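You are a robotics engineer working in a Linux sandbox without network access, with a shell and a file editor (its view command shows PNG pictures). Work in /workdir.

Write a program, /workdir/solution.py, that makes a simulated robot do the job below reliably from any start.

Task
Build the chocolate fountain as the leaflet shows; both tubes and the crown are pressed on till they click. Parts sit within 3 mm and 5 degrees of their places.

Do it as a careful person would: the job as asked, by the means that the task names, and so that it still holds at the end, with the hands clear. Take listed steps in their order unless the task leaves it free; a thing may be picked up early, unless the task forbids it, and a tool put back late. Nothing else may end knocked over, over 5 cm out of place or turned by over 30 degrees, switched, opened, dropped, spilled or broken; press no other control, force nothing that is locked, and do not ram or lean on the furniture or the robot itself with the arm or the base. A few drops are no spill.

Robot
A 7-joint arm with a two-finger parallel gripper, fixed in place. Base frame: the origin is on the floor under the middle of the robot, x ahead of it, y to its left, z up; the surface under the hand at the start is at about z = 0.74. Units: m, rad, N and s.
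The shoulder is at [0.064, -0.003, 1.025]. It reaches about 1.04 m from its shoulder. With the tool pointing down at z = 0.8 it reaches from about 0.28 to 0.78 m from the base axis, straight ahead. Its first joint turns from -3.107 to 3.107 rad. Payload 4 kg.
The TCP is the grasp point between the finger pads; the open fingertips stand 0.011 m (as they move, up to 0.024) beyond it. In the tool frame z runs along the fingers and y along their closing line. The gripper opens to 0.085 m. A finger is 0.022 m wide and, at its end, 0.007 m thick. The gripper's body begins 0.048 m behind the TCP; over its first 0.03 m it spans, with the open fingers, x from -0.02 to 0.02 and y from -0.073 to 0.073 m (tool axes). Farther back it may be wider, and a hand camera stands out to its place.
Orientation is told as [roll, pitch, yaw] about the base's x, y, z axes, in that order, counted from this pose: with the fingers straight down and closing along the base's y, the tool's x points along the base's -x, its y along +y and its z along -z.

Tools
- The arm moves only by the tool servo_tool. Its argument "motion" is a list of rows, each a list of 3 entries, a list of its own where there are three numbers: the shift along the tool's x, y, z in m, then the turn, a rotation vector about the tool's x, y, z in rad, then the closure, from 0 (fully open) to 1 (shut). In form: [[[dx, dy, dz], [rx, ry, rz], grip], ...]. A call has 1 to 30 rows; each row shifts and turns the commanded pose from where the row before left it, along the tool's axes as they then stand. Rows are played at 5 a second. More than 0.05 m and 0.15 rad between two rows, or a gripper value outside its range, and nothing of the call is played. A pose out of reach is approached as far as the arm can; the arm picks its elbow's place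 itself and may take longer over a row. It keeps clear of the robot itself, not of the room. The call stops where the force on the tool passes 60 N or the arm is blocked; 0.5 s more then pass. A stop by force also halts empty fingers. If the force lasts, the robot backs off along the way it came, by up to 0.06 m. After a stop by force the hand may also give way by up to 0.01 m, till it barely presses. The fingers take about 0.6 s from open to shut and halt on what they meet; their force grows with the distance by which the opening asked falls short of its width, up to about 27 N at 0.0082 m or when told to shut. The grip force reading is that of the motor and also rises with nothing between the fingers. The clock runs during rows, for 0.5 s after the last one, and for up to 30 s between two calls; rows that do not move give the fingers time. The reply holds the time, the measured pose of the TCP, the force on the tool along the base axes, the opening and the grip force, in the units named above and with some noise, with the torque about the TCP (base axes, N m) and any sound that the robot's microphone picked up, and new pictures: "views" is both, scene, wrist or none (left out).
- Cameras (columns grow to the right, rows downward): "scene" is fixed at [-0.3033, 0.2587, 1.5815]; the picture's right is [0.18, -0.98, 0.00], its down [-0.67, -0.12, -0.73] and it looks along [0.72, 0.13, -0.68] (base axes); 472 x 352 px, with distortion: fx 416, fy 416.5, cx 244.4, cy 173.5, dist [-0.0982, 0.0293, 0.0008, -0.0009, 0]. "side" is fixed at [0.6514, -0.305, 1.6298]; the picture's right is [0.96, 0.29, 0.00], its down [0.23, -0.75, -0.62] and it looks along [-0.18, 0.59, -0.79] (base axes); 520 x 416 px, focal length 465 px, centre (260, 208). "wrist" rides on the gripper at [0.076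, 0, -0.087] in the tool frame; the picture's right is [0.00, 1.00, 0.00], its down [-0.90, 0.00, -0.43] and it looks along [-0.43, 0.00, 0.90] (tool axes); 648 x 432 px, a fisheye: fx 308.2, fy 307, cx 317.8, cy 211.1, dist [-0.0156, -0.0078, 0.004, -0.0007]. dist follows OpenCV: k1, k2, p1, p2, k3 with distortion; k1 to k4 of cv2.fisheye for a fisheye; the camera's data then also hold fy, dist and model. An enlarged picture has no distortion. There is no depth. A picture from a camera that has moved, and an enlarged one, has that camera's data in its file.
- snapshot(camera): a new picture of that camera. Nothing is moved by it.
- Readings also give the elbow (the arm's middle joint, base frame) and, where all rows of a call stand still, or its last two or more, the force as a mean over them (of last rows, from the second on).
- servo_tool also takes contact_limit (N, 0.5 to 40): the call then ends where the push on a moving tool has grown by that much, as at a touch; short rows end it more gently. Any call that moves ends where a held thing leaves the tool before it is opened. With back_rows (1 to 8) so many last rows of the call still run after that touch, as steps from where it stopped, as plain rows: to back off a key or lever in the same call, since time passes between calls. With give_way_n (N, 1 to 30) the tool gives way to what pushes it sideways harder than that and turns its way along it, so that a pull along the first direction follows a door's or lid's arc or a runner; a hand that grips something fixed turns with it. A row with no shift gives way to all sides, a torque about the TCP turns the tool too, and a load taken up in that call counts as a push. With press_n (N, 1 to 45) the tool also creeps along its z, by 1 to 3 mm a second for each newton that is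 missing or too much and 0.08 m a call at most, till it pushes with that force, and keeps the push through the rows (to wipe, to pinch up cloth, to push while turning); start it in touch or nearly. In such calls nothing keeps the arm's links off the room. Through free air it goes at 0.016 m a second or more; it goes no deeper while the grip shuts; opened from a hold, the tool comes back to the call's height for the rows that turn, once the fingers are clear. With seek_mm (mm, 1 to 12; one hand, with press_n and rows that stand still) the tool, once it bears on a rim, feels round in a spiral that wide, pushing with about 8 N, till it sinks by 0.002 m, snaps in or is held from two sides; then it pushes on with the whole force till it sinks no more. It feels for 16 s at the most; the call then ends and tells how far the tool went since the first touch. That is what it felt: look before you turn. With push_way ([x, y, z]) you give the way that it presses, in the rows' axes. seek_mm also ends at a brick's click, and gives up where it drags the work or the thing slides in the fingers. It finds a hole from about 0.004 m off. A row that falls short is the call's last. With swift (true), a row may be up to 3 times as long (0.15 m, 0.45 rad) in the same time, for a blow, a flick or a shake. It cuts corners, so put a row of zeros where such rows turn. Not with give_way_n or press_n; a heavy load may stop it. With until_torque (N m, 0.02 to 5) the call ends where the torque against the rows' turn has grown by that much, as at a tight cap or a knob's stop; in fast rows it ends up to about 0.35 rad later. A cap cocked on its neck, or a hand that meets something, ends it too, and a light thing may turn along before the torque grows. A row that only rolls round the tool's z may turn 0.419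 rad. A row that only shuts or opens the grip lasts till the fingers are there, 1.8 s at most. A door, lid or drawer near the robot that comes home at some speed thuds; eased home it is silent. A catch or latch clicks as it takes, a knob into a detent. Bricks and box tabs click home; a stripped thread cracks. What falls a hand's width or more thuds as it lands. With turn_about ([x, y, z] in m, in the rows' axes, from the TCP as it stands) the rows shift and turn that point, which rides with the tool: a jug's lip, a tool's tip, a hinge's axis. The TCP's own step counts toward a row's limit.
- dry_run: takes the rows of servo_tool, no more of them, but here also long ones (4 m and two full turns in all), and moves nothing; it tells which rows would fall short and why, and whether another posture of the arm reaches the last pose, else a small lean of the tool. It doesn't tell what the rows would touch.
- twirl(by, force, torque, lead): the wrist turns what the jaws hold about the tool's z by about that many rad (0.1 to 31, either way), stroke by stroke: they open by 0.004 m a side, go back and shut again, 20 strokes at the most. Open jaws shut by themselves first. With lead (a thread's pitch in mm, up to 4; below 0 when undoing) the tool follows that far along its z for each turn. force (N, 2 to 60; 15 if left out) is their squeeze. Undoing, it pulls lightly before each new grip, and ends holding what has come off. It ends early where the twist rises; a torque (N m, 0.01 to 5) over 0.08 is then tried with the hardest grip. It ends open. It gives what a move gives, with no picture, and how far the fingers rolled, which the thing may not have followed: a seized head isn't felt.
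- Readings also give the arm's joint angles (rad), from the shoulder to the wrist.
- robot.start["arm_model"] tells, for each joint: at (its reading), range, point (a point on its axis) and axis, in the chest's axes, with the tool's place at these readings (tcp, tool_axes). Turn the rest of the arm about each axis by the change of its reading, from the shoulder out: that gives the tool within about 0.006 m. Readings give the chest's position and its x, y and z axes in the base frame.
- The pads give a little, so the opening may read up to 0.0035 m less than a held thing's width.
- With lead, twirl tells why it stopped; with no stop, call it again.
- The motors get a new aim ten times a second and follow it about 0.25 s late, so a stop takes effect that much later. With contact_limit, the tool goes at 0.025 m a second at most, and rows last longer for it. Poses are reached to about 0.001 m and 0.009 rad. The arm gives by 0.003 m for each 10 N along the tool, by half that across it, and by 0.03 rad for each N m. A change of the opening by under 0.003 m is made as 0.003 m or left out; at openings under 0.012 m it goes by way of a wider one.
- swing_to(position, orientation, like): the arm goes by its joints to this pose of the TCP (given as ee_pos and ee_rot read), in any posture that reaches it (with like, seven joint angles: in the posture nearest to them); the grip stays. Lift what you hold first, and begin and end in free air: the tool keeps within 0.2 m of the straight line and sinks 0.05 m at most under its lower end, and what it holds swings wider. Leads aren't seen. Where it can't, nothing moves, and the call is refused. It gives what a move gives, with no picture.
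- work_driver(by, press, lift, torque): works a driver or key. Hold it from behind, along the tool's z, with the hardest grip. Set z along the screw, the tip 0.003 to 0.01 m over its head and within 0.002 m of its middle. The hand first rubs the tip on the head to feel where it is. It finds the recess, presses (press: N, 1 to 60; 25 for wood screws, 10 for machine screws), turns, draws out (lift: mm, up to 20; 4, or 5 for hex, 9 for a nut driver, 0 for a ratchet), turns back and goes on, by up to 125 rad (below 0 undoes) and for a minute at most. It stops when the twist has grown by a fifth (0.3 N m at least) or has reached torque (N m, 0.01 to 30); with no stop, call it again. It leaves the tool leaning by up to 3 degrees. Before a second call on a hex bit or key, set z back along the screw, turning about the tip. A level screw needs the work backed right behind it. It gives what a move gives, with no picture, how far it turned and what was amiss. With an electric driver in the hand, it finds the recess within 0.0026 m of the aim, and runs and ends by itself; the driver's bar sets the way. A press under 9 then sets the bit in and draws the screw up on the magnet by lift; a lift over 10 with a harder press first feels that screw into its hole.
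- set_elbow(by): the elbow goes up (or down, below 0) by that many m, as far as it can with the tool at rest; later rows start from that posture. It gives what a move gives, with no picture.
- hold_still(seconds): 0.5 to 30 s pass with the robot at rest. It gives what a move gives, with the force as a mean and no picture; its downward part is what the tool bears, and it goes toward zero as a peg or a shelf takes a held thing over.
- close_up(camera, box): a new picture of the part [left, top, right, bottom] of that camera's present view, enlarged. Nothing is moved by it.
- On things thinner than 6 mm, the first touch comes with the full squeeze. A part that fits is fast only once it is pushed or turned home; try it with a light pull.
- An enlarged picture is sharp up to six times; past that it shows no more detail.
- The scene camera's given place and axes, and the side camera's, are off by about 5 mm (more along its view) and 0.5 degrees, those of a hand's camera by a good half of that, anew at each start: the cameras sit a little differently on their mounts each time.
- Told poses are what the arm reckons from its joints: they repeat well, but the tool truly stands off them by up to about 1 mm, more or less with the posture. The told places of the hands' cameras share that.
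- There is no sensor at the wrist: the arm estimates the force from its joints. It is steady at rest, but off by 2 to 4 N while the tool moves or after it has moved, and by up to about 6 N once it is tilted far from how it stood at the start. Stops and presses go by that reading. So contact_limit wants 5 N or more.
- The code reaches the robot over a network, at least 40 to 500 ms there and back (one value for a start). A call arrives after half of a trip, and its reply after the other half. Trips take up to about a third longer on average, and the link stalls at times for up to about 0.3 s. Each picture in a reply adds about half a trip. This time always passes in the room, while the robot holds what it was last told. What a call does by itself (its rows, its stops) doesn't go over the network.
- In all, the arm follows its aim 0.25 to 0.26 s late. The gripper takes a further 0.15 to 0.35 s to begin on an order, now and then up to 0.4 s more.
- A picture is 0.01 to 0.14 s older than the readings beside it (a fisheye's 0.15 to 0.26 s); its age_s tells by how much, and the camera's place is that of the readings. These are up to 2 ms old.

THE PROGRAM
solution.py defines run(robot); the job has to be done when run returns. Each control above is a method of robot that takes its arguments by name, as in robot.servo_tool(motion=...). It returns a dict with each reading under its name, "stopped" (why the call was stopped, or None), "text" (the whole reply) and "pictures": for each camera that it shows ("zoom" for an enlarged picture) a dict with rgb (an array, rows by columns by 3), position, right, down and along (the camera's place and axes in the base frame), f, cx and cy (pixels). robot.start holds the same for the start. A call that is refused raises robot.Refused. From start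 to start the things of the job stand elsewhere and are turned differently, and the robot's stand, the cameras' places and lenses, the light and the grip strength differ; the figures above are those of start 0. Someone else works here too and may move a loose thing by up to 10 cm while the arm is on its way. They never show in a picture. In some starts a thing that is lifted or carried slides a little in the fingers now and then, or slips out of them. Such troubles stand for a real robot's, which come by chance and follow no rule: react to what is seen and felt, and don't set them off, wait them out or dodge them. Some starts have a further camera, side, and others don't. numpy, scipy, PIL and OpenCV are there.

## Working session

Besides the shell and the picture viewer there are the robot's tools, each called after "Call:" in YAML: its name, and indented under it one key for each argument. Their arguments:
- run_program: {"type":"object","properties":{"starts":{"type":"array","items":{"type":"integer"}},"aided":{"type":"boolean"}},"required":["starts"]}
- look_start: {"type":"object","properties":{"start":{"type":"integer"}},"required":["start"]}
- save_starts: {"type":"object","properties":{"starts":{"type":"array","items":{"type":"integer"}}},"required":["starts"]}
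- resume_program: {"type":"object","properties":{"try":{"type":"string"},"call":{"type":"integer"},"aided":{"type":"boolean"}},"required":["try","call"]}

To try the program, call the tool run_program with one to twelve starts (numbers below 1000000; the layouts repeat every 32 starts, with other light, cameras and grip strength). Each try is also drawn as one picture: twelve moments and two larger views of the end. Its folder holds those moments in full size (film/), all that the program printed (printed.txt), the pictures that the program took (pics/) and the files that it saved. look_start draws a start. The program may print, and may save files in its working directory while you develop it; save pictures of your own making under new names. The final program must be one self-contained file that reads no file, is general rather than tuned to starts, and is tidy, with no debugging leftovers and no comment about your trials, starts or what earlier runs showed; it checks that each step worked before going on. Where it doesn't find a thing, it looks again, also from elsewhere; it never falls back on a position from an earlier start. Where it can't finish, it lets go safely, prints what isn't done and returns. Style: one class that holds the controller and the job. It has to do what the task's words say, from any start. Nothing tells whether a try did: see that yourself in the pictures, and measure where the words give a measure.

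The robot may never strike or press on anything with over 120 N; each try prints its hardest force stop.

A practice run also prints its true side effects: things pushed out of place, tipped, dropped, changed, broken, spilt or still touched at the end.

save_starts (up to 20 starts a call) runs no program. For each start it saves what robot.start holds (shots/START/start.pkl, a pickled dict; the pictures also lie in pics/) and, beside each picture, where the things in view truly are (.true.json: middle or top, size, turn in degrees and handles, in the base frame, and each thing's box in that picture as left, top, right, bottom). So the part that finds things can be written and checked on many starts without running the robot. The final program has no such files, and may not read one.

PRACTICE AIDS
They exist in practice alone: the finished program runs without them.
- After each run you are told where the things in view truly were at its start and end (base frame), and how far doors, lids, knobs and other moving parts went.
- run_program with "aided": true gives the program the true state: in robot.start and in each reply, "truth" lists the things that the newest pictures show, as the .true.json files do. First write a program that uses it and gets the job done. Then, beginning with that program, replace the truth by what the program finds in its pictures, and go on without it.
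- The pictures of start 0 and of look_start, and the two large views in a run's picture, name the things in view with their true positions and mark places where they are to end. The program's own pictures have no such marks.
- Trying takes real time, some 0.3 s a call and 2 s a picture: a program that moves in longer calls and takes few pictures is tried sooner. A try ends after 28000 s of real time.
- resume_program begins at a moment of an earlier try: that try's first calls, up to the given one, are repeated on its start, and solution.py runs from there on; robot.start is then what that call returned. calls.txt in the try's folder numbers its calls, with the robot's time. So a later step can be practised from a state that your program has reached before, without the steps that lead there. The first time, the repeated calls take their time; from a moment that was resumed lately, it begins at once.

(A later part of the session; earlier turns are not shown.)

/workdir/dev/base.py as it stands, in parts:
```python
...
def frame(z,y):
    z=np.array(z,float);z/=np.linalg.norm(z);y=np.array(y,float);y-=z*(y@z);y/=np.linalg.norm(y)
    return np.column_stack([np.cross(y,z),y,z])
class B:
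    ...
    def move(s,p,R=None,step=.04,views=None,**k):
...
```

Call:
run_program:
  starts: [14]
  aided: true

```text
start 14: the program ran to its end; ended at 12 s after 15 calls; force stops 0; side effects: none; picture: runs/004_start14/film.png
truly, at the start (base frame, m): fountain base middle [0.4, 0.316, 0.789], turned -34.0 degrees; steel basin middle [0.255, 0.453, 0.754], turned -47.0 degrees; white auger middle [0.095, 0.537, 0.814], turned -71.0 degrees; large tier middle [0.575, 0.235, 0.757], turned -120.0 degrees; medium tier middle [0.791, 0.141, 0.756], turned 75.0 degrees; small tier middle [0.471, 0.061, 0.754], turned -40.0 degrees; long tube middle [0.715, -0.018, 0.76], turned 28.0 degrees; stepped tube middle [0.629, 0.06, 0.76], turned 165.0 degrees; steel crown middle [0.279, 0.223, 0.752], turned 127.0 degrees; fountain leaflet middle [0.432, 0.634, 0.873], turned -31.0 degrees; auger stand middle [0.095, 0.537, 0.752], turned -71.0 degrees
truly, at the end (base frame, m): fountain base middle [0.4, 0.316, 0.789], turned -34.0 degrees; steel basin middle [0.255, 0.453, 0.754], turned -47.0 degrees; white auger middle [0.095, 0.537, 0.814], turned -71.0 degrees; large tier middle [0.575, 0.235, 0.757], turned -120.0 degrees; medium tier middle [0.791, 0.141, 0.756], turned 75.0 degrees; small tier middle [0.471, 0.061, 0.754], turned -40.0 degrees; long tube middle [0.715, -0.018, 0.76], turned 28.0 degrees; stepped tube middle [0.629, 0.06, 0.76], turned 165.0 degrees; steel crown middle [0.279, 0.223, 0.752], turned 127.0 degrees; fountain leaflet middle [0.432, 0.634, 0.873], turned -31.0 degrees; auger stand middle [0.095, 0.537, 0.752], turned -71.0 degrees
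[{'name': 'fountain base', 'centre': [0.4, 0.316, 0.789], 'size': [0.15, 0.15, 0.098], 'yaw': -34.0, 'tilt': 0, 'foot_top_z': [0.74, 0.838]}, {'name': 'steel basin', 'centre': [0.255, 0.453, 0.754], 'size': [0.172, 0.172, 0.028], 'yaw': -47.0, 'tilt': 0, 'foot_top_z': [0.74, 0.768]}, {'name': 'white auger', 'centre': [0.095, 0.537, 0.814], 'size': [0.025, 0.025, 0.133], 'yaw': -71.0, 'tilt': 0, 'foot_top_z': [0.748, 0.881]}, {'name': 'large tier', 'centre': [0.575, 0.235, 0.757], 'size': [0.124, 0.124, 0.034], 'yaw': -120.0, 'tilt': 0, 'foot_top_z': [0.74, 0.774]}, {'name': 'medium tier', 'centre': [0.791, 0.141, 0.756], 'size': [0.1, 0.1, 0.031], 'yaw': 75.0, 'tilt': 0, 'foot_top_z': [0.74, 0.771]}, {'name': 'small tier', 'centre': [0.471, 0.061, 0.754], 'size': [0.076, 0.076, 0.028], 'yaw': -40.0, 'tilt': 0, 'foot_top_z': [0.74, 0.768]}, {'name': 'long tube', 'centre': [0.715, -0.018, 0.76], 'size': [0.041, 0.041, 0.098], 'yaw': 28.0, 'tilt': 86, 'foot_top_z': [0.736, 0.784]}, {'name': 'stepped tube', 'centre': [0.629, 0.06, 0.76], 'size': [0.048, 0.048, 0.07], 'yaw': 165.0, 'tilt': 97, 'foot_top_z': [0.732, 0.788]}, {'name': 'steel crown', 'centre': [0.279, 0.223, 0.752], 'size': [0.052, 0.052, 0.024], 'yaw': 127.0, 'tilt': 0, 'foot_top_z': [0.74, 0.764]}, {'name': 'fountain leaflet', 'centre': [0.432, 0.634, 0.873], 'size': [0.42, 0.193, 0.265], 'yaw': -31.0, 'tilt': 0, 'foot_top_z': [0.74, 1.005]}, {'name': 'auger stand', 'centre': [0.095, 0.537, 0.752], 'size': [0.07, 0.07, 0.024], 'yaw': -71.0, 'tilt': 0, 'foot_top_z': [0.74, 0.764]}]
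move [0.3066 0.3426 1.0972] -> [0.3066, 0.3425, 1.0973] roterr 0.0028 [0.3, -0.1, -2.2] None [0.89, 0.262, -0.073, 1.389, 0.019, 1.489, 2.178] t 1.1
move [0.3412 0.4829 1.0292] -> [0.341, 0.4834, 1.0282] roterr 0.0034 [1.2, 0.9, 0.2] None [0.82, 0.326, -0.307, 1.66, 0.195, 0.698, 2.964] t 3.8
t: 3.8
ee_pos: [0.341, 0.4834, 1.0282]
ee_rot: [-0.002, -0.48, 1.03]
ft_force: [1.2, 0.9, 0.2]
moment: [0.2, -0.03, 0.15]
finger_gap: 0.0851
grip_force: 0.1
joint angles: [0.82, 0.326, -0.307, 1.66, 0.195, 0.698, 2.964]
elbow: [0.155, 0.093, 1.4239]
joints allow a turn about the tool's z of: [5.236, -0.873]
chest position: [-0.0, 0.0002, 1.0246]
chest axes: [[1.0, 0.0, 0.0], [0.0, 1.0, -0.0001], [0.0, 0.0001, 1.0]]
taken
3.06 times; it has an f, cx and cy of its own
```

```bash
cd /workdir; cat > dev/mont.py <<'E'
import sys,cv2,numpy as np,glob
def mont(files,cols,out,scale=1,label=True):
    ims=[cv2.imread(f) for f in files]
    h=max(i.shape[0] for i in ims);w=max(i.shape[1] for i in ims)
    o=[]
    for f,i in zip(files,ims):
        c=np.zeros((h,w,3),np.uint8);c[:i.shape[0],:i.shape[1]]=i
        if scale!=1:c=cv2.resize(c,None,fx=scale,fy=scale,interpolation=cv2.INTER_AREA if scale<1 else cv2.INTER_CUBIC)
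        if label:cv2.putText(c,f.split('/')[-1][:-4],(3,14),0,.5,(0,255,255),1)
        o.append(c)
    while len(o)%cols:o.append(o[0]*0)
    cv2.imwrite(out,np.vstack([np.hstack(o[i:i+cols]) for i in range(0,len(o),cols)]))
if __name__=='__main__':
    mont(sys.argv[3:],int(sys.argv[1]),'dev/t.png',float(sys.argv[2]))
E
ls runs/004_start14/pics/*.png; python3 dev/mont.py 4 0.75 runs/004_start14/pics/*zoom.png
```

```text
runs/004_start14/pics/000_scene.png
runs/004_start14/pics/000_side.png
runs/004_start14/pics/000_wrist.png
runs/004_start14/pics/002_scene.png
runs/004_start14/pics/002_wrist.png
runs/004_start14/pics/003_wrist.png
runs/004_start14/pics/004_zoom.png
runs/004_start14/pics/005_zoom.png
runs/004_start14/pics/006_zoom.png
runs/004_start14/pics/007_zoom.png
runs/004_start14/pics/008_zoom.png
runs/004_start14/pics/009_zoom.png
runs/004_start14/pics/010_zoom.png
runs/004_start14/pics/011_zoom.png
runs/004_start14/pics/013_zoom.png
runs/004_start14/pics/014_zoom.png
runs/004_start14/pics/015_zoom.png
runs/004_start14/pics/016_zoom.png
```

View /workdir/dev/t.png

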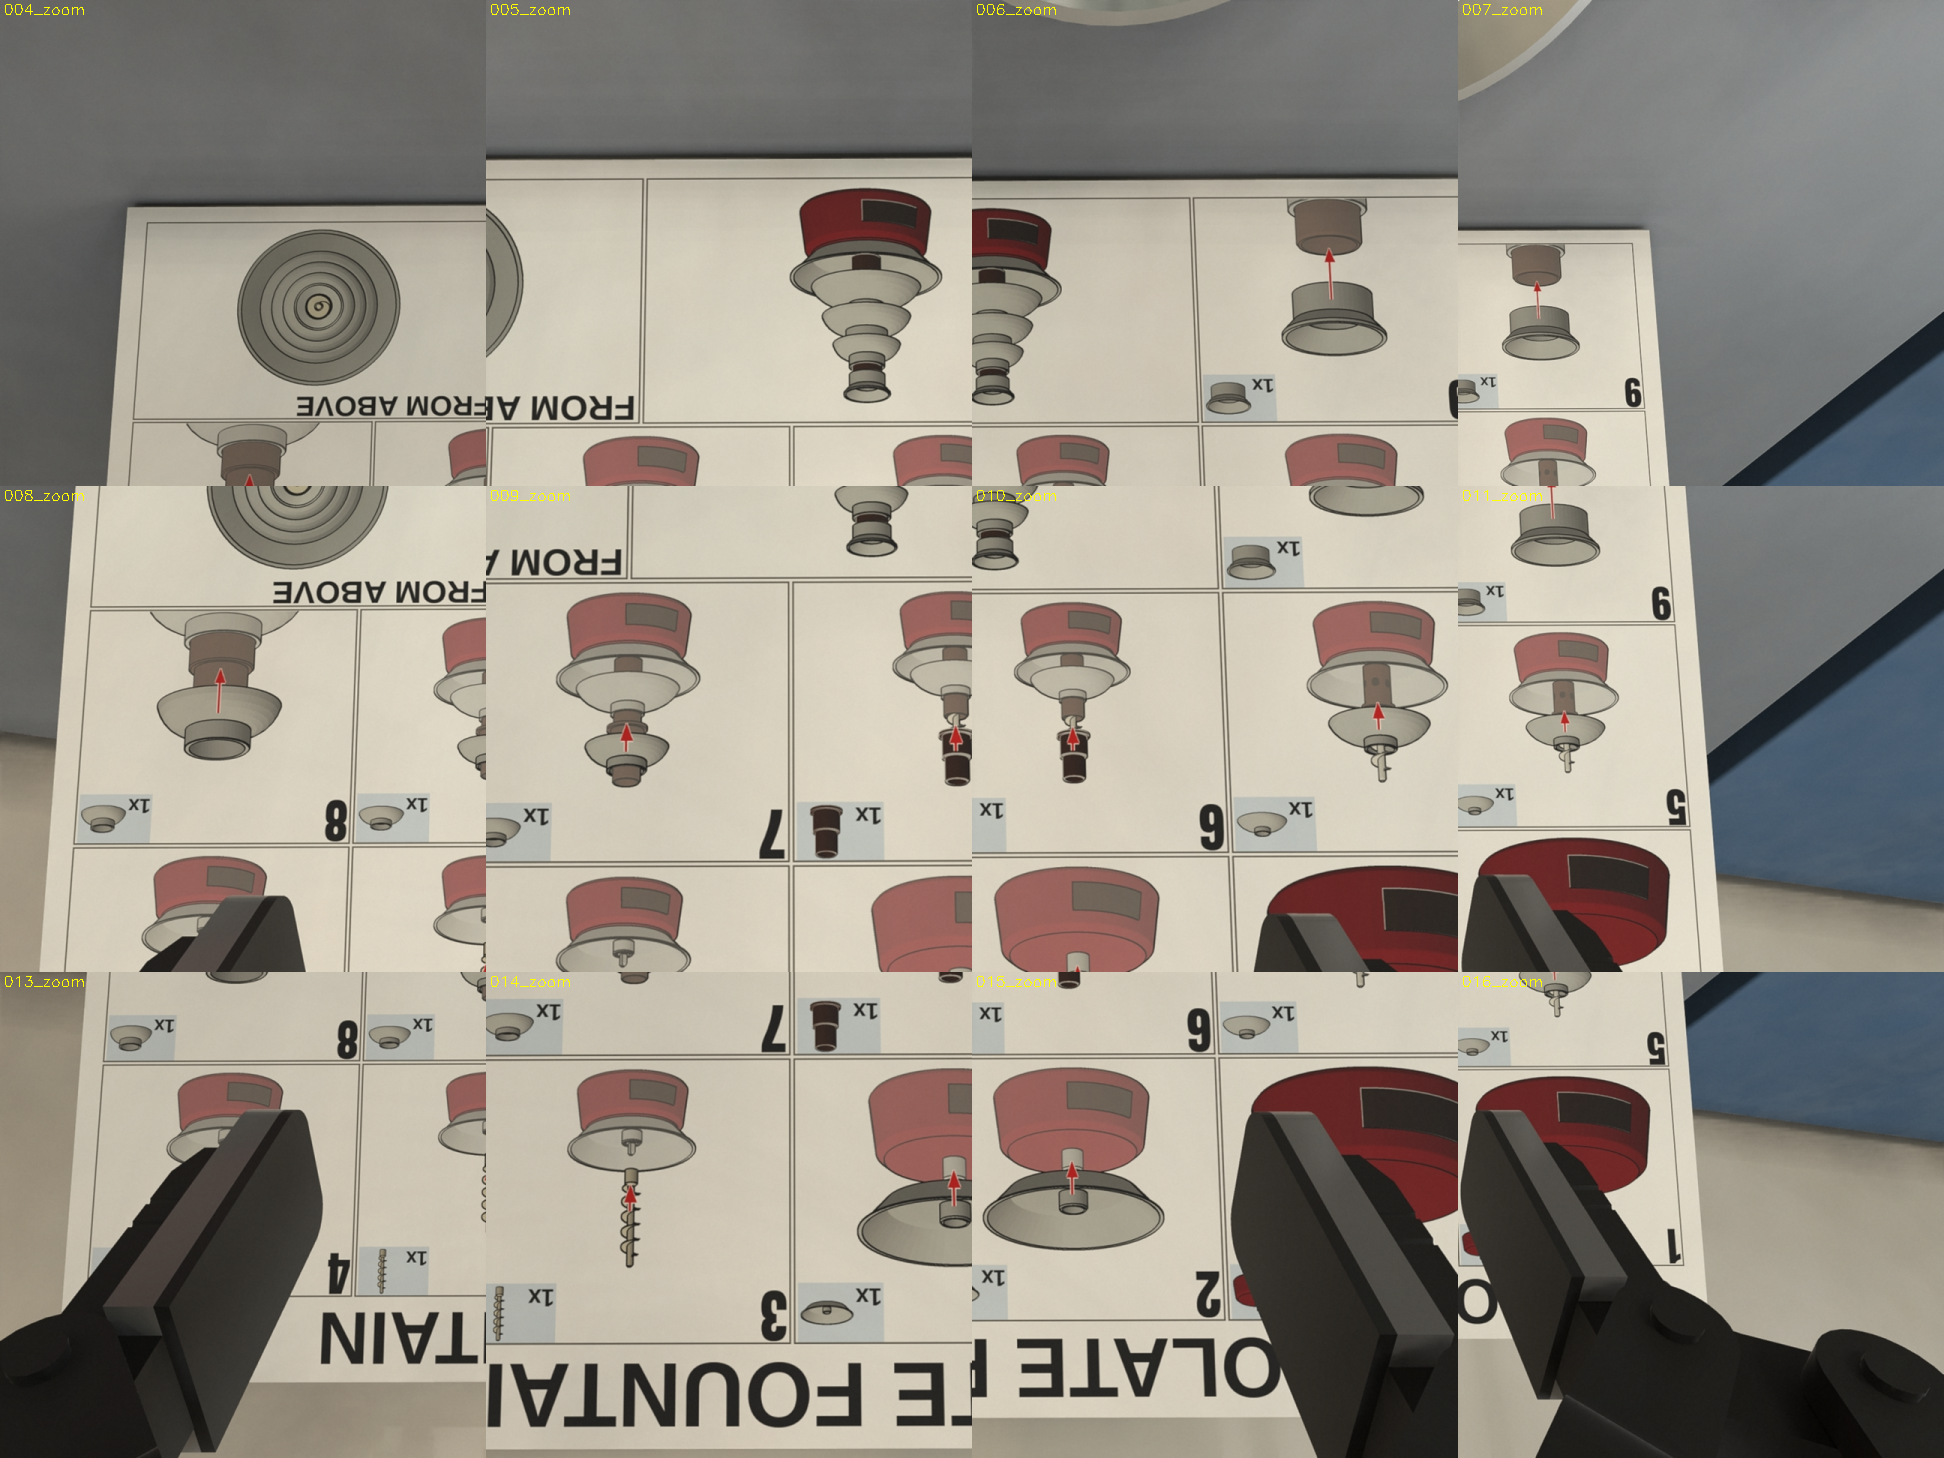

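```bash
cd /workdir; cat >> dev/base.py <<'E'
CAM=np.array([.076,0,-.087]); AL=np.array([-.43,0,.903])
def look(target,dirn,dist,y=None):
    dirn=np.array(dirn,float);dirn/=np.linalg.norm(dirn)
    if y is None: y=np.cross([0,0,1.],dirn)
    Rc=frame(dirn,y)
    R=Rc@Rot.from_rotvec([0,np.arctan2(.43,.903),0]).as_matrix()
    p=np.array(target)-dirn*dist-R@CAM
    return p,R
def project(c,P):
    P=np.asarray(P,float); d=P-np.array(c['position'])
    x,y,z=d@np.array(c['right']),d@np.array(c['down']),d@np.array(c['along'])
    m=c.get('model'); k=c.get('dist')
    if m=='fisheye':
        r=np.hypot(x,y)+1e-12; th=np.arctan2(r,z); t2=th*th
        td=th*(1+t2*(k[0]+t2*(k[1]+t2*(k[2]+t2*k[3])))); a,b=x/r*td,y/r*td
    else:
        a,b=x/z,y/z
        if m=='radial':
            r2=a*a+b*b; g=1+r2*(k[0]+r2*(k[1]+r2*k[4]))
            a,b=a*g+2*k[2]*a*b+k[3]*(r2+2*a*a),b*g+k[2]*(r2+2*b*b)+2*k[3]*a*b
    return np.stack([c['f']*a+c['cx'],c.get('fy',c['f'])*b+c['cy']],-1)
def zoom(robot,name,c,P,rad):
    u=project(c,P); h=c['f']*rad/np.linalg.norm(np.array(P)-c['position'])
    H,W=c['rgb'].shape[:2]
    box=[max(0,u[0]-h),max(0,u[1]-h),min(W,u[0]+h),min(H,u[1]+h)]
    r=robot.close_up(camera=name,box=[int(round(v)) for v in box]); print('zoom',np.round(box),r['text'])
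    return r['pictures']['zoom']
E
cat > dev/e2.py <<'E'
def run(robot):
    b=B(robot)
    for n in ['white auger','steel basin','steel crown','fountain base','large tier','medium tier','small tier','stepped tube','long tube']:
        t=b.truth[n]; c=np.array(t['centre']); rad=max(t['size'])*.62
        u=c*[1,1,0]-[.06,0,0]; u/=np.linalg.norm(u)
        print('##',n)
        for el,d in ((88,.22),(38,.22)):
            if n in('steel basin','fountain base','white auger'): d=.28
            e=np.radians(el)
            p,R=look(c,u*np.cos(e)+np.array([0,0,-np.sin(e)]),d)
            if el>80: p,R=look(c,u*np.cos(e)+np.array([0,0,-np.sin(e)]),d); 
            b.move([b.p[0],b.p[1],max(1.0,b.p[2])]); b.move([p[0],p[1],max(1.0,p[2])],R); r=b.move(p,R,views='wrist')
            cam=r['pictures']['wrist']
            zoom(robot,'wrist',cam,c,rad)
            if n=='fountain base': zoom(robot,'wrist',cam,c+[0,0,.035],.028)
            if n=='steel basin': zoom(robot,'wrist',cam,c,.028)
            if n=='white auger' and el<80:
                zoom(robot,'wrist',cam,c+[0,0,.045],.03);zoom(robot,'wrist',cam,c+[0,0,-.045],.03)
E
cat dev/base.py dev/e2.py > solution.py
```

```text
(no output)
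```

Call:
run_program:
  starts: [14]
  aided: true

```text
start 14: the program ran to its end; ended at 127 s after 78 calls; force stops 0; side effects: none; picture: runs/005_start14/film.png
truly, at the start (base frame, m): fountain base middle [0.4, 0.316, 0.789], turned -34.0 degrees; steel basin middle [0.255, 0.453, 0.754], turned -47.0 degrees; white auger middle [0.095, 0.537, 0.814], turned -71.0 degrees; large tier middle [0.575, 0.235, 0.757], turned -120.0 degrees; medium tier middle [0.791, 0.141, 0.756], turned 75.0 degrees; small tier middle [0.471, 0.061, 0.754], turned -40.0 degrees; long tube middle [0.715, -0.018, 0.76], turned 28.0 degrees; stepped tube middle [0.629, 0.06, 0.76], turned 165.0 degrees; steel crown middle [0.279, 0.223, 0.752], turned 127.0 degrees; fountain leaflet middle [0.432, 0.634, 0.873], turned -31.0 degrees; auger stand middle [0.095, 0.537, 0.752], turned -71.0 degrees
truly, at the end (base frame, m): fountain base middle [0.4, 0.316, 0.789], turned -34.0 degrees; steel basin middle [0.255, 0.453, 0.754], turned -47.0 degrees; white auger middle [0.095, 0.537, 0.814], turned -71.0 degrees; large tier middle [0.575, 0.235, 0.757], turned -120.0 degrees; medium tier middle [0.791, 0.141, 0.756], turned 75.0 degrees; small tier middle [0.471, 0.061, 0.754], turned -40.0 degrees; long tube middle [0.715, -0.018, 0.76], turned 28.0 degrees; stepped tube middle [0.629, 0.06, 0.76], turned 165.0 degrees; steel crown middle [0.279, 0.223, 0.752], turned 127.0 degrees
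052 0.0512 1.    ] -> [0.4056, 0.0507, 1.0] roterr 0.0048 [2.4, 0.4, -1.8] None [-1.26, 0.602, -1.997, 2.231, 1.0, 0.981, 2.08] t 95.4
move [0.4052 0.0512 0.8456] -> [0.4057, 0.0513, 0.8464] roterr 0.0070 [2.4, 0.2, 1.0] None [-0.771, 0.918, -1.501, 2.531, 1.744, 1.037, 1.37] t 98.1
zoom [251. 146. 383. 278.] 4.73 times; it has an f, cx and cy of its own
## stepped tube
move [0.4057 0.0513 1.    ] -> [0.4045, 0.0515, 0.9988] roterr 0.0028 [2.3, 1.0, -1.8] None [-1.126, 0.747, -2.049, 2.236, 1.1, 1.166, 1.932] t 100.6
move [0.6562 0.0629 1.    ] -> [0.6246, 0.0611, 1.0013] roterr 0.1186 [-2.0, 2.2, -0.5] None [-0.073, 1.066, -0.969, 0.49, 0.75, 2.047, 2.894] t 103.8
move [0.6562 0.0629 0.8698] -> [0.6536, 0.0631, 0.8692] roterr 0.0039 [-0.4, 0.3, -1.1] None [0.056, 1.333, -0.634, 0.202, 0.585, 2.049, 3.065] t 105.8
zoom [256. 155. 378. 277.] 5.14 times; it has an f, cx and cy of its own
move [0.6536 0.0631 1.    ] -> [0.6538, 0.063, 0.8697] roterr 0.0000 [-0.4, 1.0, -1.6] None [0.056, 1.333, -0.634, 0.204, 0.585, 2.047, 3.065] t 107.7
move [0.5629 0.053  1.    ] -> [0.5622, 0.0535, 0.9992] roterr 0.0036 [1.5, 1.4, -0.1] None [-0.606, 0.37, -0.939, 1.85, 0.592, 0.668, 2.616] t 110.4
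move [0.5629 0.053  0.8516] -> [0.5631, 0.053, 0.8523] roterr 0.0036 [0.8, -1.6, -0.5] None [-0.173, 0.532, -0.374, 2.075, 1.119, 0.206, 2.072] t 112.2
zoom [256. 151. 377. 272.] 5.18 times; it has an f, cx and cy of its own
## long tube
move [0.5631 0.053  1.    ] -> [0.5633, 0.0538, 0.9998] roterr 0.0028 [-0.4, 2.5, -1.3] None [-0.616, 0.377, -0.96, 1.845, 0.607, 0.677, 2.604] t 114.8
move [ 0.7424 -0.0188  1.    ] -> [0.6895, 0.0021, 0.9983] roterr 0.2587 [1.4, 0.9, 0.2] None [-0.058, 1.157, -0.998, 0.159, 0.92, 2.047, 3.061] t 118.0
move [ 0.7424 -0.0188  0.8698] -> [0.6907, 0.0016, 0.9932] roterr 0.2507 [1.0, 0.8, 0.9] None [-0.042, 1.175, -0.986, 0.12, 0.927, 2.059, 3.075] t 119.0
zoom [243. 148. 352. 257.] 5.73 times; it has an f, cx and cy of its own
move [0.6907 0.0016 1.    ] -> [0.6891, 0.002, 0.9991] roterr 0.0096 [1.8, 2.6, 0.0] None [-0.063, 1.152, -0.998, 0.173, 0.913, 2.042, 3.047] t 121.0
move [ 0.6485 -0.0162  1.    ] -> [0.6498, -0.0166, 1.0012] roterr 0.0113 [1.7, 0.5, -0.5] None [-0.707, 0.709, -1.197, 1.564, 0.979, 0.979, 2.419] t 123.5
move [ 0.6485 -0.0162  0.8516] -> [0.6495, -0.0174, 0.8513] roterr 0.0040 [0.5, 1.7, 0.1] None [-0.6, 0.852, -0.934, 1.785, 1.34, 0.654, 2.063] t 125.9
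zoom [233. 126. 404. 297.] 3.57 times; it has an f, cx and cy of its own
```

```bash
cd /workdir; cat runs/005_start14/printed.txt | head -80; ls runs/005_start14/pics/*zoom.png; f=(runs/005_start14/pics/*zoom.png); python3 dev/mont.py 3 1 ${f[@]:0:9}; cp dev/t.png dev/t1.png;  python3 dev/mont.py 3 1 ${f[@]:9:9}; cp dev/t.png dev/t2.png; python3 dev/mont.py 3 1 ${f[@]:18:9}
```

```text
## white auger
move [0.3066 0.3426 1.0472] -> [0.3066, 0.3426, 1.0472] roterr 0.0000 [0.1, 0.1, 0.1] None [0.895, 0.283, -0.065, 1.522, 0.019, 1.337, 2.178] t 0.9
move [0.0966 0.5623 1.    ] -> [0.1123, 0.5458, 1.0029] roterr 0.1141 [0.2, -1.3, -0.3] None [1.466, 0.984, -0.012, 0.483, 0.002, 2.054, 3.061] t 4.7
move [0.0966 0.5623 0.9838] -> [0.1067, 0.5494, 0.9946] roterr 0.0817 [-0.2, -1.0, 0.0] None [1.457, 1.004, -0.106, 0.473, 0.073, 2.049, 3.056] t 5.8
zoom [242. 130. 417. 305.] 3.45 times; it has an f, cx and cy of its own
move [0.1067 0.5494 1.    ] -> [0.1072, 0.5481, 0.9997] roterr 0.0010 [-1.0, -1.2, -1.1] None [1.457, 1.002, -0.106, 0.464, 0.073, 2.061, 3.058] t 7.8
move [0.0876 0.4235 1.    ] -> [0.0879, 0.425, 1.0011] roterr 0.0055 [1.6, 1.8, 0.1] None [0.74, 0.099, -0.812, 2.063, 0.157, 0.55, 3.004] t 10.4
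move [0.0876 0.4235 0.9425] -> [0.0874, 0.4234, 0.9417] roterr 0.0028 [2.4, 1.5, 0.4] None [0.923, 0.209, -0.668, 2.187, 0.445, 0.354, 2.71] t 11.7
zoom [225. 121. 408. 304.] 3.30 times; it has an f, cx and cy of its own
zoom [280. 219. 353. 292.] 7.84 times; it has an f, cx and cy of its own
zoom [287. 147. 347. 207.] 7.84 times; it has an f, cx and cy of its own
## steel basin
move [0.0874 0.4234 1.    ] -> [0.0877, 0.4228, 1.0011] roterr 0.0028 [1.7, 0.4, -1.2] None [0.705, 0.098, -0.853, 2.066, 0.175, 0.55, 2.979] t 14.9
move [0.265  0.4762 1.    ] -> [0.2642, 0.4774, 0.999] roterr 0.0059 [-0.8, -0.2, 1.5] None [1.028, 0.939, -0.478, 0.674, 0.318, 1.993, 2.974] t 17.4
move [0.265  0.4762 0.9238] -> [0.2648, 0.4755, 0.9236] roterr 0.0062 [0.7, 0.0, -0.1] None [0.988, 0.974, -0.487, 0.862, 0.325, 1.785, 2.95] t 18.7
zoom [199.  95. 434. 331.] 2.44 times; it has an f, cx and cy of its own
zoom [285. 182. 347. 244.] 7.84 times; it has an f, cx and cy of its own
move [0.2648 0.4755 1.    ] -> [0.265, 0.4753, 1.0007] roterr 0.0040 [-0.6, -0.1, 0.0] None [1.014, 0.932, -0.496, 0.686, 0.321, 1.988, 2.972] t 21.5
move [0.21   0.3485 1.    ] -> [0.2093, 0.349, 0.9999] roterr 0.0024 [1.4, 2.2, -1.5] None [-0.616, 0.12, -1.834, 2.168, 0.246, 0.552, 2.93] t 24.8
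move [0.21   0.3485 0.8825] -> [0.2106, 0.3487, 0.8817] roterr 0.0036 [2.4, 0.5, 0.3] None [0.923, 0.237, -0.272, 2.417, 1.119, 0.072, 2.028] t 27.6
zoom [199.  95. 435. 330.] 2.45 times; it has an f, cx and cy of its own
zoom [286. 181. 348. 243.] 7.84 times; it has an f, cx and cy of its own
## steel crown
move [0.2106 0.3487 1.    ] -> [0.2102, 0.3487, 1.0003] roterr 0.0022 [1.6, 0.9, -0.8] None [-0.618, 0.122, -1.834, 2.166, 0.248, 0.555, 2.932] t 31.9
move [0.2982 0.2425 1.    ] -> [0.2979, 0.2424, 1.001] roterr 0.0059 [-1.2, 2.0, 0.2] None [0.218, 0.607, -0.96, 1.525, 0.34, 1.649, 2.716] t 34.5
move [0.2982 0.2425 0.8618] -> [0.2991, 0.2421, 0.861] roterr 0.0043 [-1.5, 0.1, 1.5] None [0.269, 0.805, -0.866, 1.724, 0.487, 1.314, 2.615] t 36.2
zoom [273. 167. 363. 257.] 7.07 times; it has an f, cx and cy of its own
move [0.2991 0.2421 1.    ] -> [0.2979, 0.241, 1.0009] roterr 0.0070 [-0.7, -1.3, -1.3] None [0.213, 0.602, -0.96, 1.531, 0.337, 1.644, 2.712] t 38.6
move [0.2324 0.1756 1.    ] -> [0.2335, 0.1765, 1.0002] roterr 0.0014 [1.6, 1.8, 1.2] None [-1.04, 0.637, -2.484, 2.414, 0.805, 1.011, 2.1] t 41.9
move [0.2324 0.1756 0.8436] -> [0.2331, 0.1766, 0.9573] roterr 0.0055 [1.1, 1.6, 0.3] None [-0.764, 0.684, -2.327, 2.532, 1.011, 1.018, 1.801] t 44.0
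zoom [284.  87. 350. 153.] 7.84 times; it has an f, cx and cy of its own
## fountain base
move [0.2331 0.1766 1.    ] -> [0.2327, 0.1766, 0.9993] roterr 0.0040 [2.2, 0.7, -1.2] None [-0.794, 0.733, -2.461, 2.416, 0.89, 1.18, 1.897] t 46.0
move [0.4185 0.3332 1.    ] -> [0.4199, 0.3328, 0.9996] roterr 0.0080 [-1.7, -0.3, -1.0] None [0.391, 1.033, -1.201, 0.852, 0.745, 2.047, 2.656] t 48.5
move [0.4185 0.3332 0.9588] -> [0.4177, 0.3329, 0.9583] roterr 0.0088 [0.5, -1.3, 1.3] None [0.363, 1.065, -1.19, 0.962, 0.757, 1.944, 2.628] t 49.8
zoom [215. 110. 420. 316.] 2.88 times; it has an f, cx and cy of its own
zoom [282. 179. 353. 250.] 7.84 times; it has an f, cx and cy of its own
move [0.4177 0.3329 1.    ] -> [0.4183, 0.3328, 1.0008] roterr 0.0045 [-1.1, 0.1, -1.5] None [0.391, 1.021, -1.192, 0.869, 0.74, 2.035, 2.66] t 52.4
move [0.3167 0.2385 1.    ] -> [0.3166, 0.2385, 0.9998] roterr 0.0068 [0.8, 1.2, -0.7] None [-0.737, 0.513, -1.97, 2.231, 0.922, 0.873, 2.169] t 54.7
move [0.3167 0.2385 0.9175] -> [0.3159, 0.2389, 0.9178] roterr 0.0052 [1.0, 0.7, 2.2] None [-0.454, 0.41, -1.499, 2.409, 1.218, 0.524, 1.908] t 56.2
zoom [213. 111. 417. 315.] 2.91 times; it has an f, cx and cy of its own
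zoom [282. 212. 348. 279.] 7.84 times; it has an f, cx and cy of its own
## large tier
move [0.3159 0.2389 1.    ] -> [0.316, 0.2387, 0.9995] roterr 0.0028 [0.8, 0.4, -0.5] None [-0.745, 0.517, -1.972, 2.231, 0.913, 0.867, 2.189] t 59.0
move [0.5999 0.2464 1.    ] -> [0.5689, 0.2465, 1.0004] roterr 0.1007 [-1.5, 0.5, -1.5] None [0.297, 1.054, -0.801, 0.464, 0.613, 2.051, 2.955] t 62.3
move [0.5999 0.2464 0.8668] -> [0.6, 0.2462, 0.8663] roterr 0.0005 [0.0, 0.4, -0.7] None [0.353, 1.321, -0.721, 0.272, 0.649, 2.019, 3.026] t 64.2
zoom [209. 105. 425. 321.] 2.72 times; it has an f, cx and cy of its own
move [0.6    0.2462 1.    ] -> [0.6002, 0.2457, 0.8895] roterr 0.0089 [0.0, 0.5, -0.2] None [0.374, 1.292, -0.565, 0.227, 0.511, 2.058, 3.061] t 66.3
move [0.5145 0.2074 1.    ] -> [0.5135, 0.2073, 0.9989] roterr 0.0028 [2.9, 2.7, -1.3] None [-0.258, 0.333, -0.881, 1.868, 0.522, 0.642, 2.681] t 69.0
move [0.5145 0.2074 0.8486] -> [0.5141, 0.2076, 0.8502] roterr 0.0040 [0.2, -0.3, 1.2] None [0.206, 0.515, -0.291, 2.096, 1.042, 0.162, 2.14] t 70.8
zoom [209. 105. 423. 319.] 2.75 times; it has an f, cx and cy of its own
## medium tier
move [0.5141 0.2076 1.    ] -> [0.514, 0.2077, 0.9993] roterr 0.0021 [1.3, 0.1, 0.0] None [-0.267, 0.34, -0.895, 1.864, 0.529, 0.649, 2.674] t 73.2
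move [0.8179 0.1462 1.    ] -> [0.6949, 0.1707, 0.9993] roterr 0.3632 [0.7, 0.4, 0.5] None [0.195, 1.154, -1.037, 0.161, 0.953, 1.958, 3.072] t 77.0
move [0.8179 0.1462 0.8658] -> [0.6947, 0.1706, 0.9978] roterr 0.3637 [-0.6, 1.3, 1.0] None [0.187, 1.164, -1.196, 0.171, 1.101, 1.965, 3.056] t 78.4
zoom [215. 176. 318. 279.] 5.93 times; it has an f, cx and cy of its own
move [0.6947 0.1706 1.    ] -> [0.6951, 0.1707, 1.0004] roterr 0.0028 [0.3, -0.7, 0.2] None [0.197, 1.164, -1.19, 0.148, 1.105, 1.972, 3.068] t 80.2
move [0.7257 0.1284 1.    ] -> [0.7255, 0.1279, 1.0] roterr 0.0026 [2.9, -0.4, 0.1] None [-0.363, 0.99, -1.388, 1.241, 1.253, 1.239, 2.452] t 82.4
move [0.7257 0.1284 0.8476] -> [0.7257, 0.1291, 0.8474] roterr 0.0068 [2.3, -1.0, 0.1] None [-0.374, 1.173, -1.253, 1.447, 1.489, 1.014, 2.241] t 84.1
zoom [228. 126. 402. 300.] 3.49 times; it has an f, cx and cy of its own
## small tier
move [0.7257 0.1291 1.    ] -> [0.7254, 0.1285, 1.0005] roterr 0.0028 [-0.3, 0.4, 0.1] None [-0.363, 1.0, -1.407, 1.236, 1.262, 1.253, 2.463] t 86.6
move [0.4981 0.065  1.    ] -> [0.4985, 0.0655, 0.9993] roterr 0.0069 [0.8, 0.1, -0.4] None [-0.34, 0.988, -1.318, 1.114, 0.712, 1.962, 2.519] t 88.8
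move [0.4981 0.065  0.8638] -> [0.4976, 0.0652, 0.8627] roterr 0.0068 [0.0, 1.8, 0.1] None [-0.368, 1.157, -1.239, 1.314, 0.82, 1.709, 2.464] t 90.5
zoom [251. 149. 384. 281.] 4.70 times; it has an f, cx and cy of its own
move [0.4976 0.0652 1.    ] -> [0.4971, 0.0653, 1.0012] roterr 0.0055 [0.5, 0.9, -1.3] None [-0.337, 0.984, -1.311, 1.11, 0.705, 1.967, 2.522] t 93.1
move [0.4052 0.0512 1.    ] -> [0.4056, 0.0507, 1.0] roterr 0.0048 [2.4, 0.4, -1.8] None [-1.26, 0.602, -1.997, 2.231, 1.0, 0.981, 2.08] t 95.4
move [0.4052 0.0512 0.8456] -> [0.4057, 0.0513, 0.8464] roterr 0.0070 [2.4, 0.2, 1.0] None [-0.771, 0.918, -1.501, 2.531, 1.744, 1.037, 1.37] t 98.1
zoom [251. 146. 383. 278.] 4.73 times; it has an f, cx and cy of its own
## stepped tube
move [0.4057 0.0513 1.    ] -> [0.4045, 0.0515, 0.9988] roterr 0.0028 [2.3, 1.0, -1.8] None [-1.126, 0.747, -2.049, 2.236, 1.1, 1.166, 1.932] t 100.6
move [0.6562 0.0629 1.    ] -> [0.6246, 0.0611, 1.0013] roterr 0.1186 [-2.0, 2.2, -0.5] None [-0.073, 1.066, -0.969, 0.49, 0.75, 2.047, 2.894] t 103.8
move [0.6562 0.0629 0.8698] -> [0.6536, 0.0631, 0.8692] roterr 0.0039 [-0.4, 0.3, -1.1] None [0.056, 1.333, -0.634, 0.202, 0.585, 2.049, 3.065] t 105.8
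zoom [256. 155. 378. 277.] 5.14 times; it has an f, cx and cy of its own
move [0.6536 0.0631 1.    ] -> [0.6538, 0.063, 0.8697] roterr 0.0000 [-0.4, 1.0, -1.6] None [0.056, 1.333, -0.634, 0.204, 0.585, 2.047, 3.065] t 107.7
move [0.5629 0.053  1.    ] -> [0.5622, 0.0535, 0.9992] roterr 0.0036 [1.5, 1.4, -0.1] None [-0.606, 0.37, -0.939, 1.85, 0.592, 0.668, 2.616] t 110.4
move [0.5629 0.053  0.8516] -> [0.5631, 0.053, 0.8523] roterr 0.0036 [0.8, -1.6, -0.5] None [-0.173, 0.532, -0.374, 2.075, 1.119, 0.206, 2.072] t 112.2
zoom [256. 151. 377. 272.] 5.18 times; it has an f, cx and cy of its own
## long tube
move [0.5631 0.053  1.    ] -> [0.5633, 0.0538, 0.9998] roterr 0.0028 [-0.4, 2.5, -1.3] None [-0.616, 0.377, -0.96, 1.845, 0.607, 0.677, 2.604] t 114.8
runs/005_start14/pics/005_zoom.png
runs/005_start14/pics/010_zoom.png
runs/005_start14/pics/011_zoom.png
runs/005_start14/pics/012_zoom.png
runs/005_start14/pics/017_zoom.png
runs/005_start14/pics/018_zoom.png
runs/005_start14/pics/023_zoom.png
runs/005_start14/pics/024_zoom.png
runs/005_start14/pics/029_zoom.png
runs/005_start14/pics/035_zoom.png
runs/005_start14/pics/040_zoom.png
runs/005_start14/pics/041_zoom.png
runs/005_start14/pics/046_zoom.png
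runs/005_start14/pics/047_zoom.png
runs/005_start14/pics/052_zoom.png
runs/005_start14/pics/057_zoom.png
runs/005_start14/pics/062_zoom.png
runs/005_start14/pics/067_zoom.png
runs/005_start14/pics/072_zoom.png
runs/005_start14/pics/077_zoom.png
runs/005_start14/pics/082_zoom.png
runs/005_start14/pics/088_zoom.png
runs/005_start14/pics/093_zoom.png
runs/005_start14/pics/098_zoom.png
```

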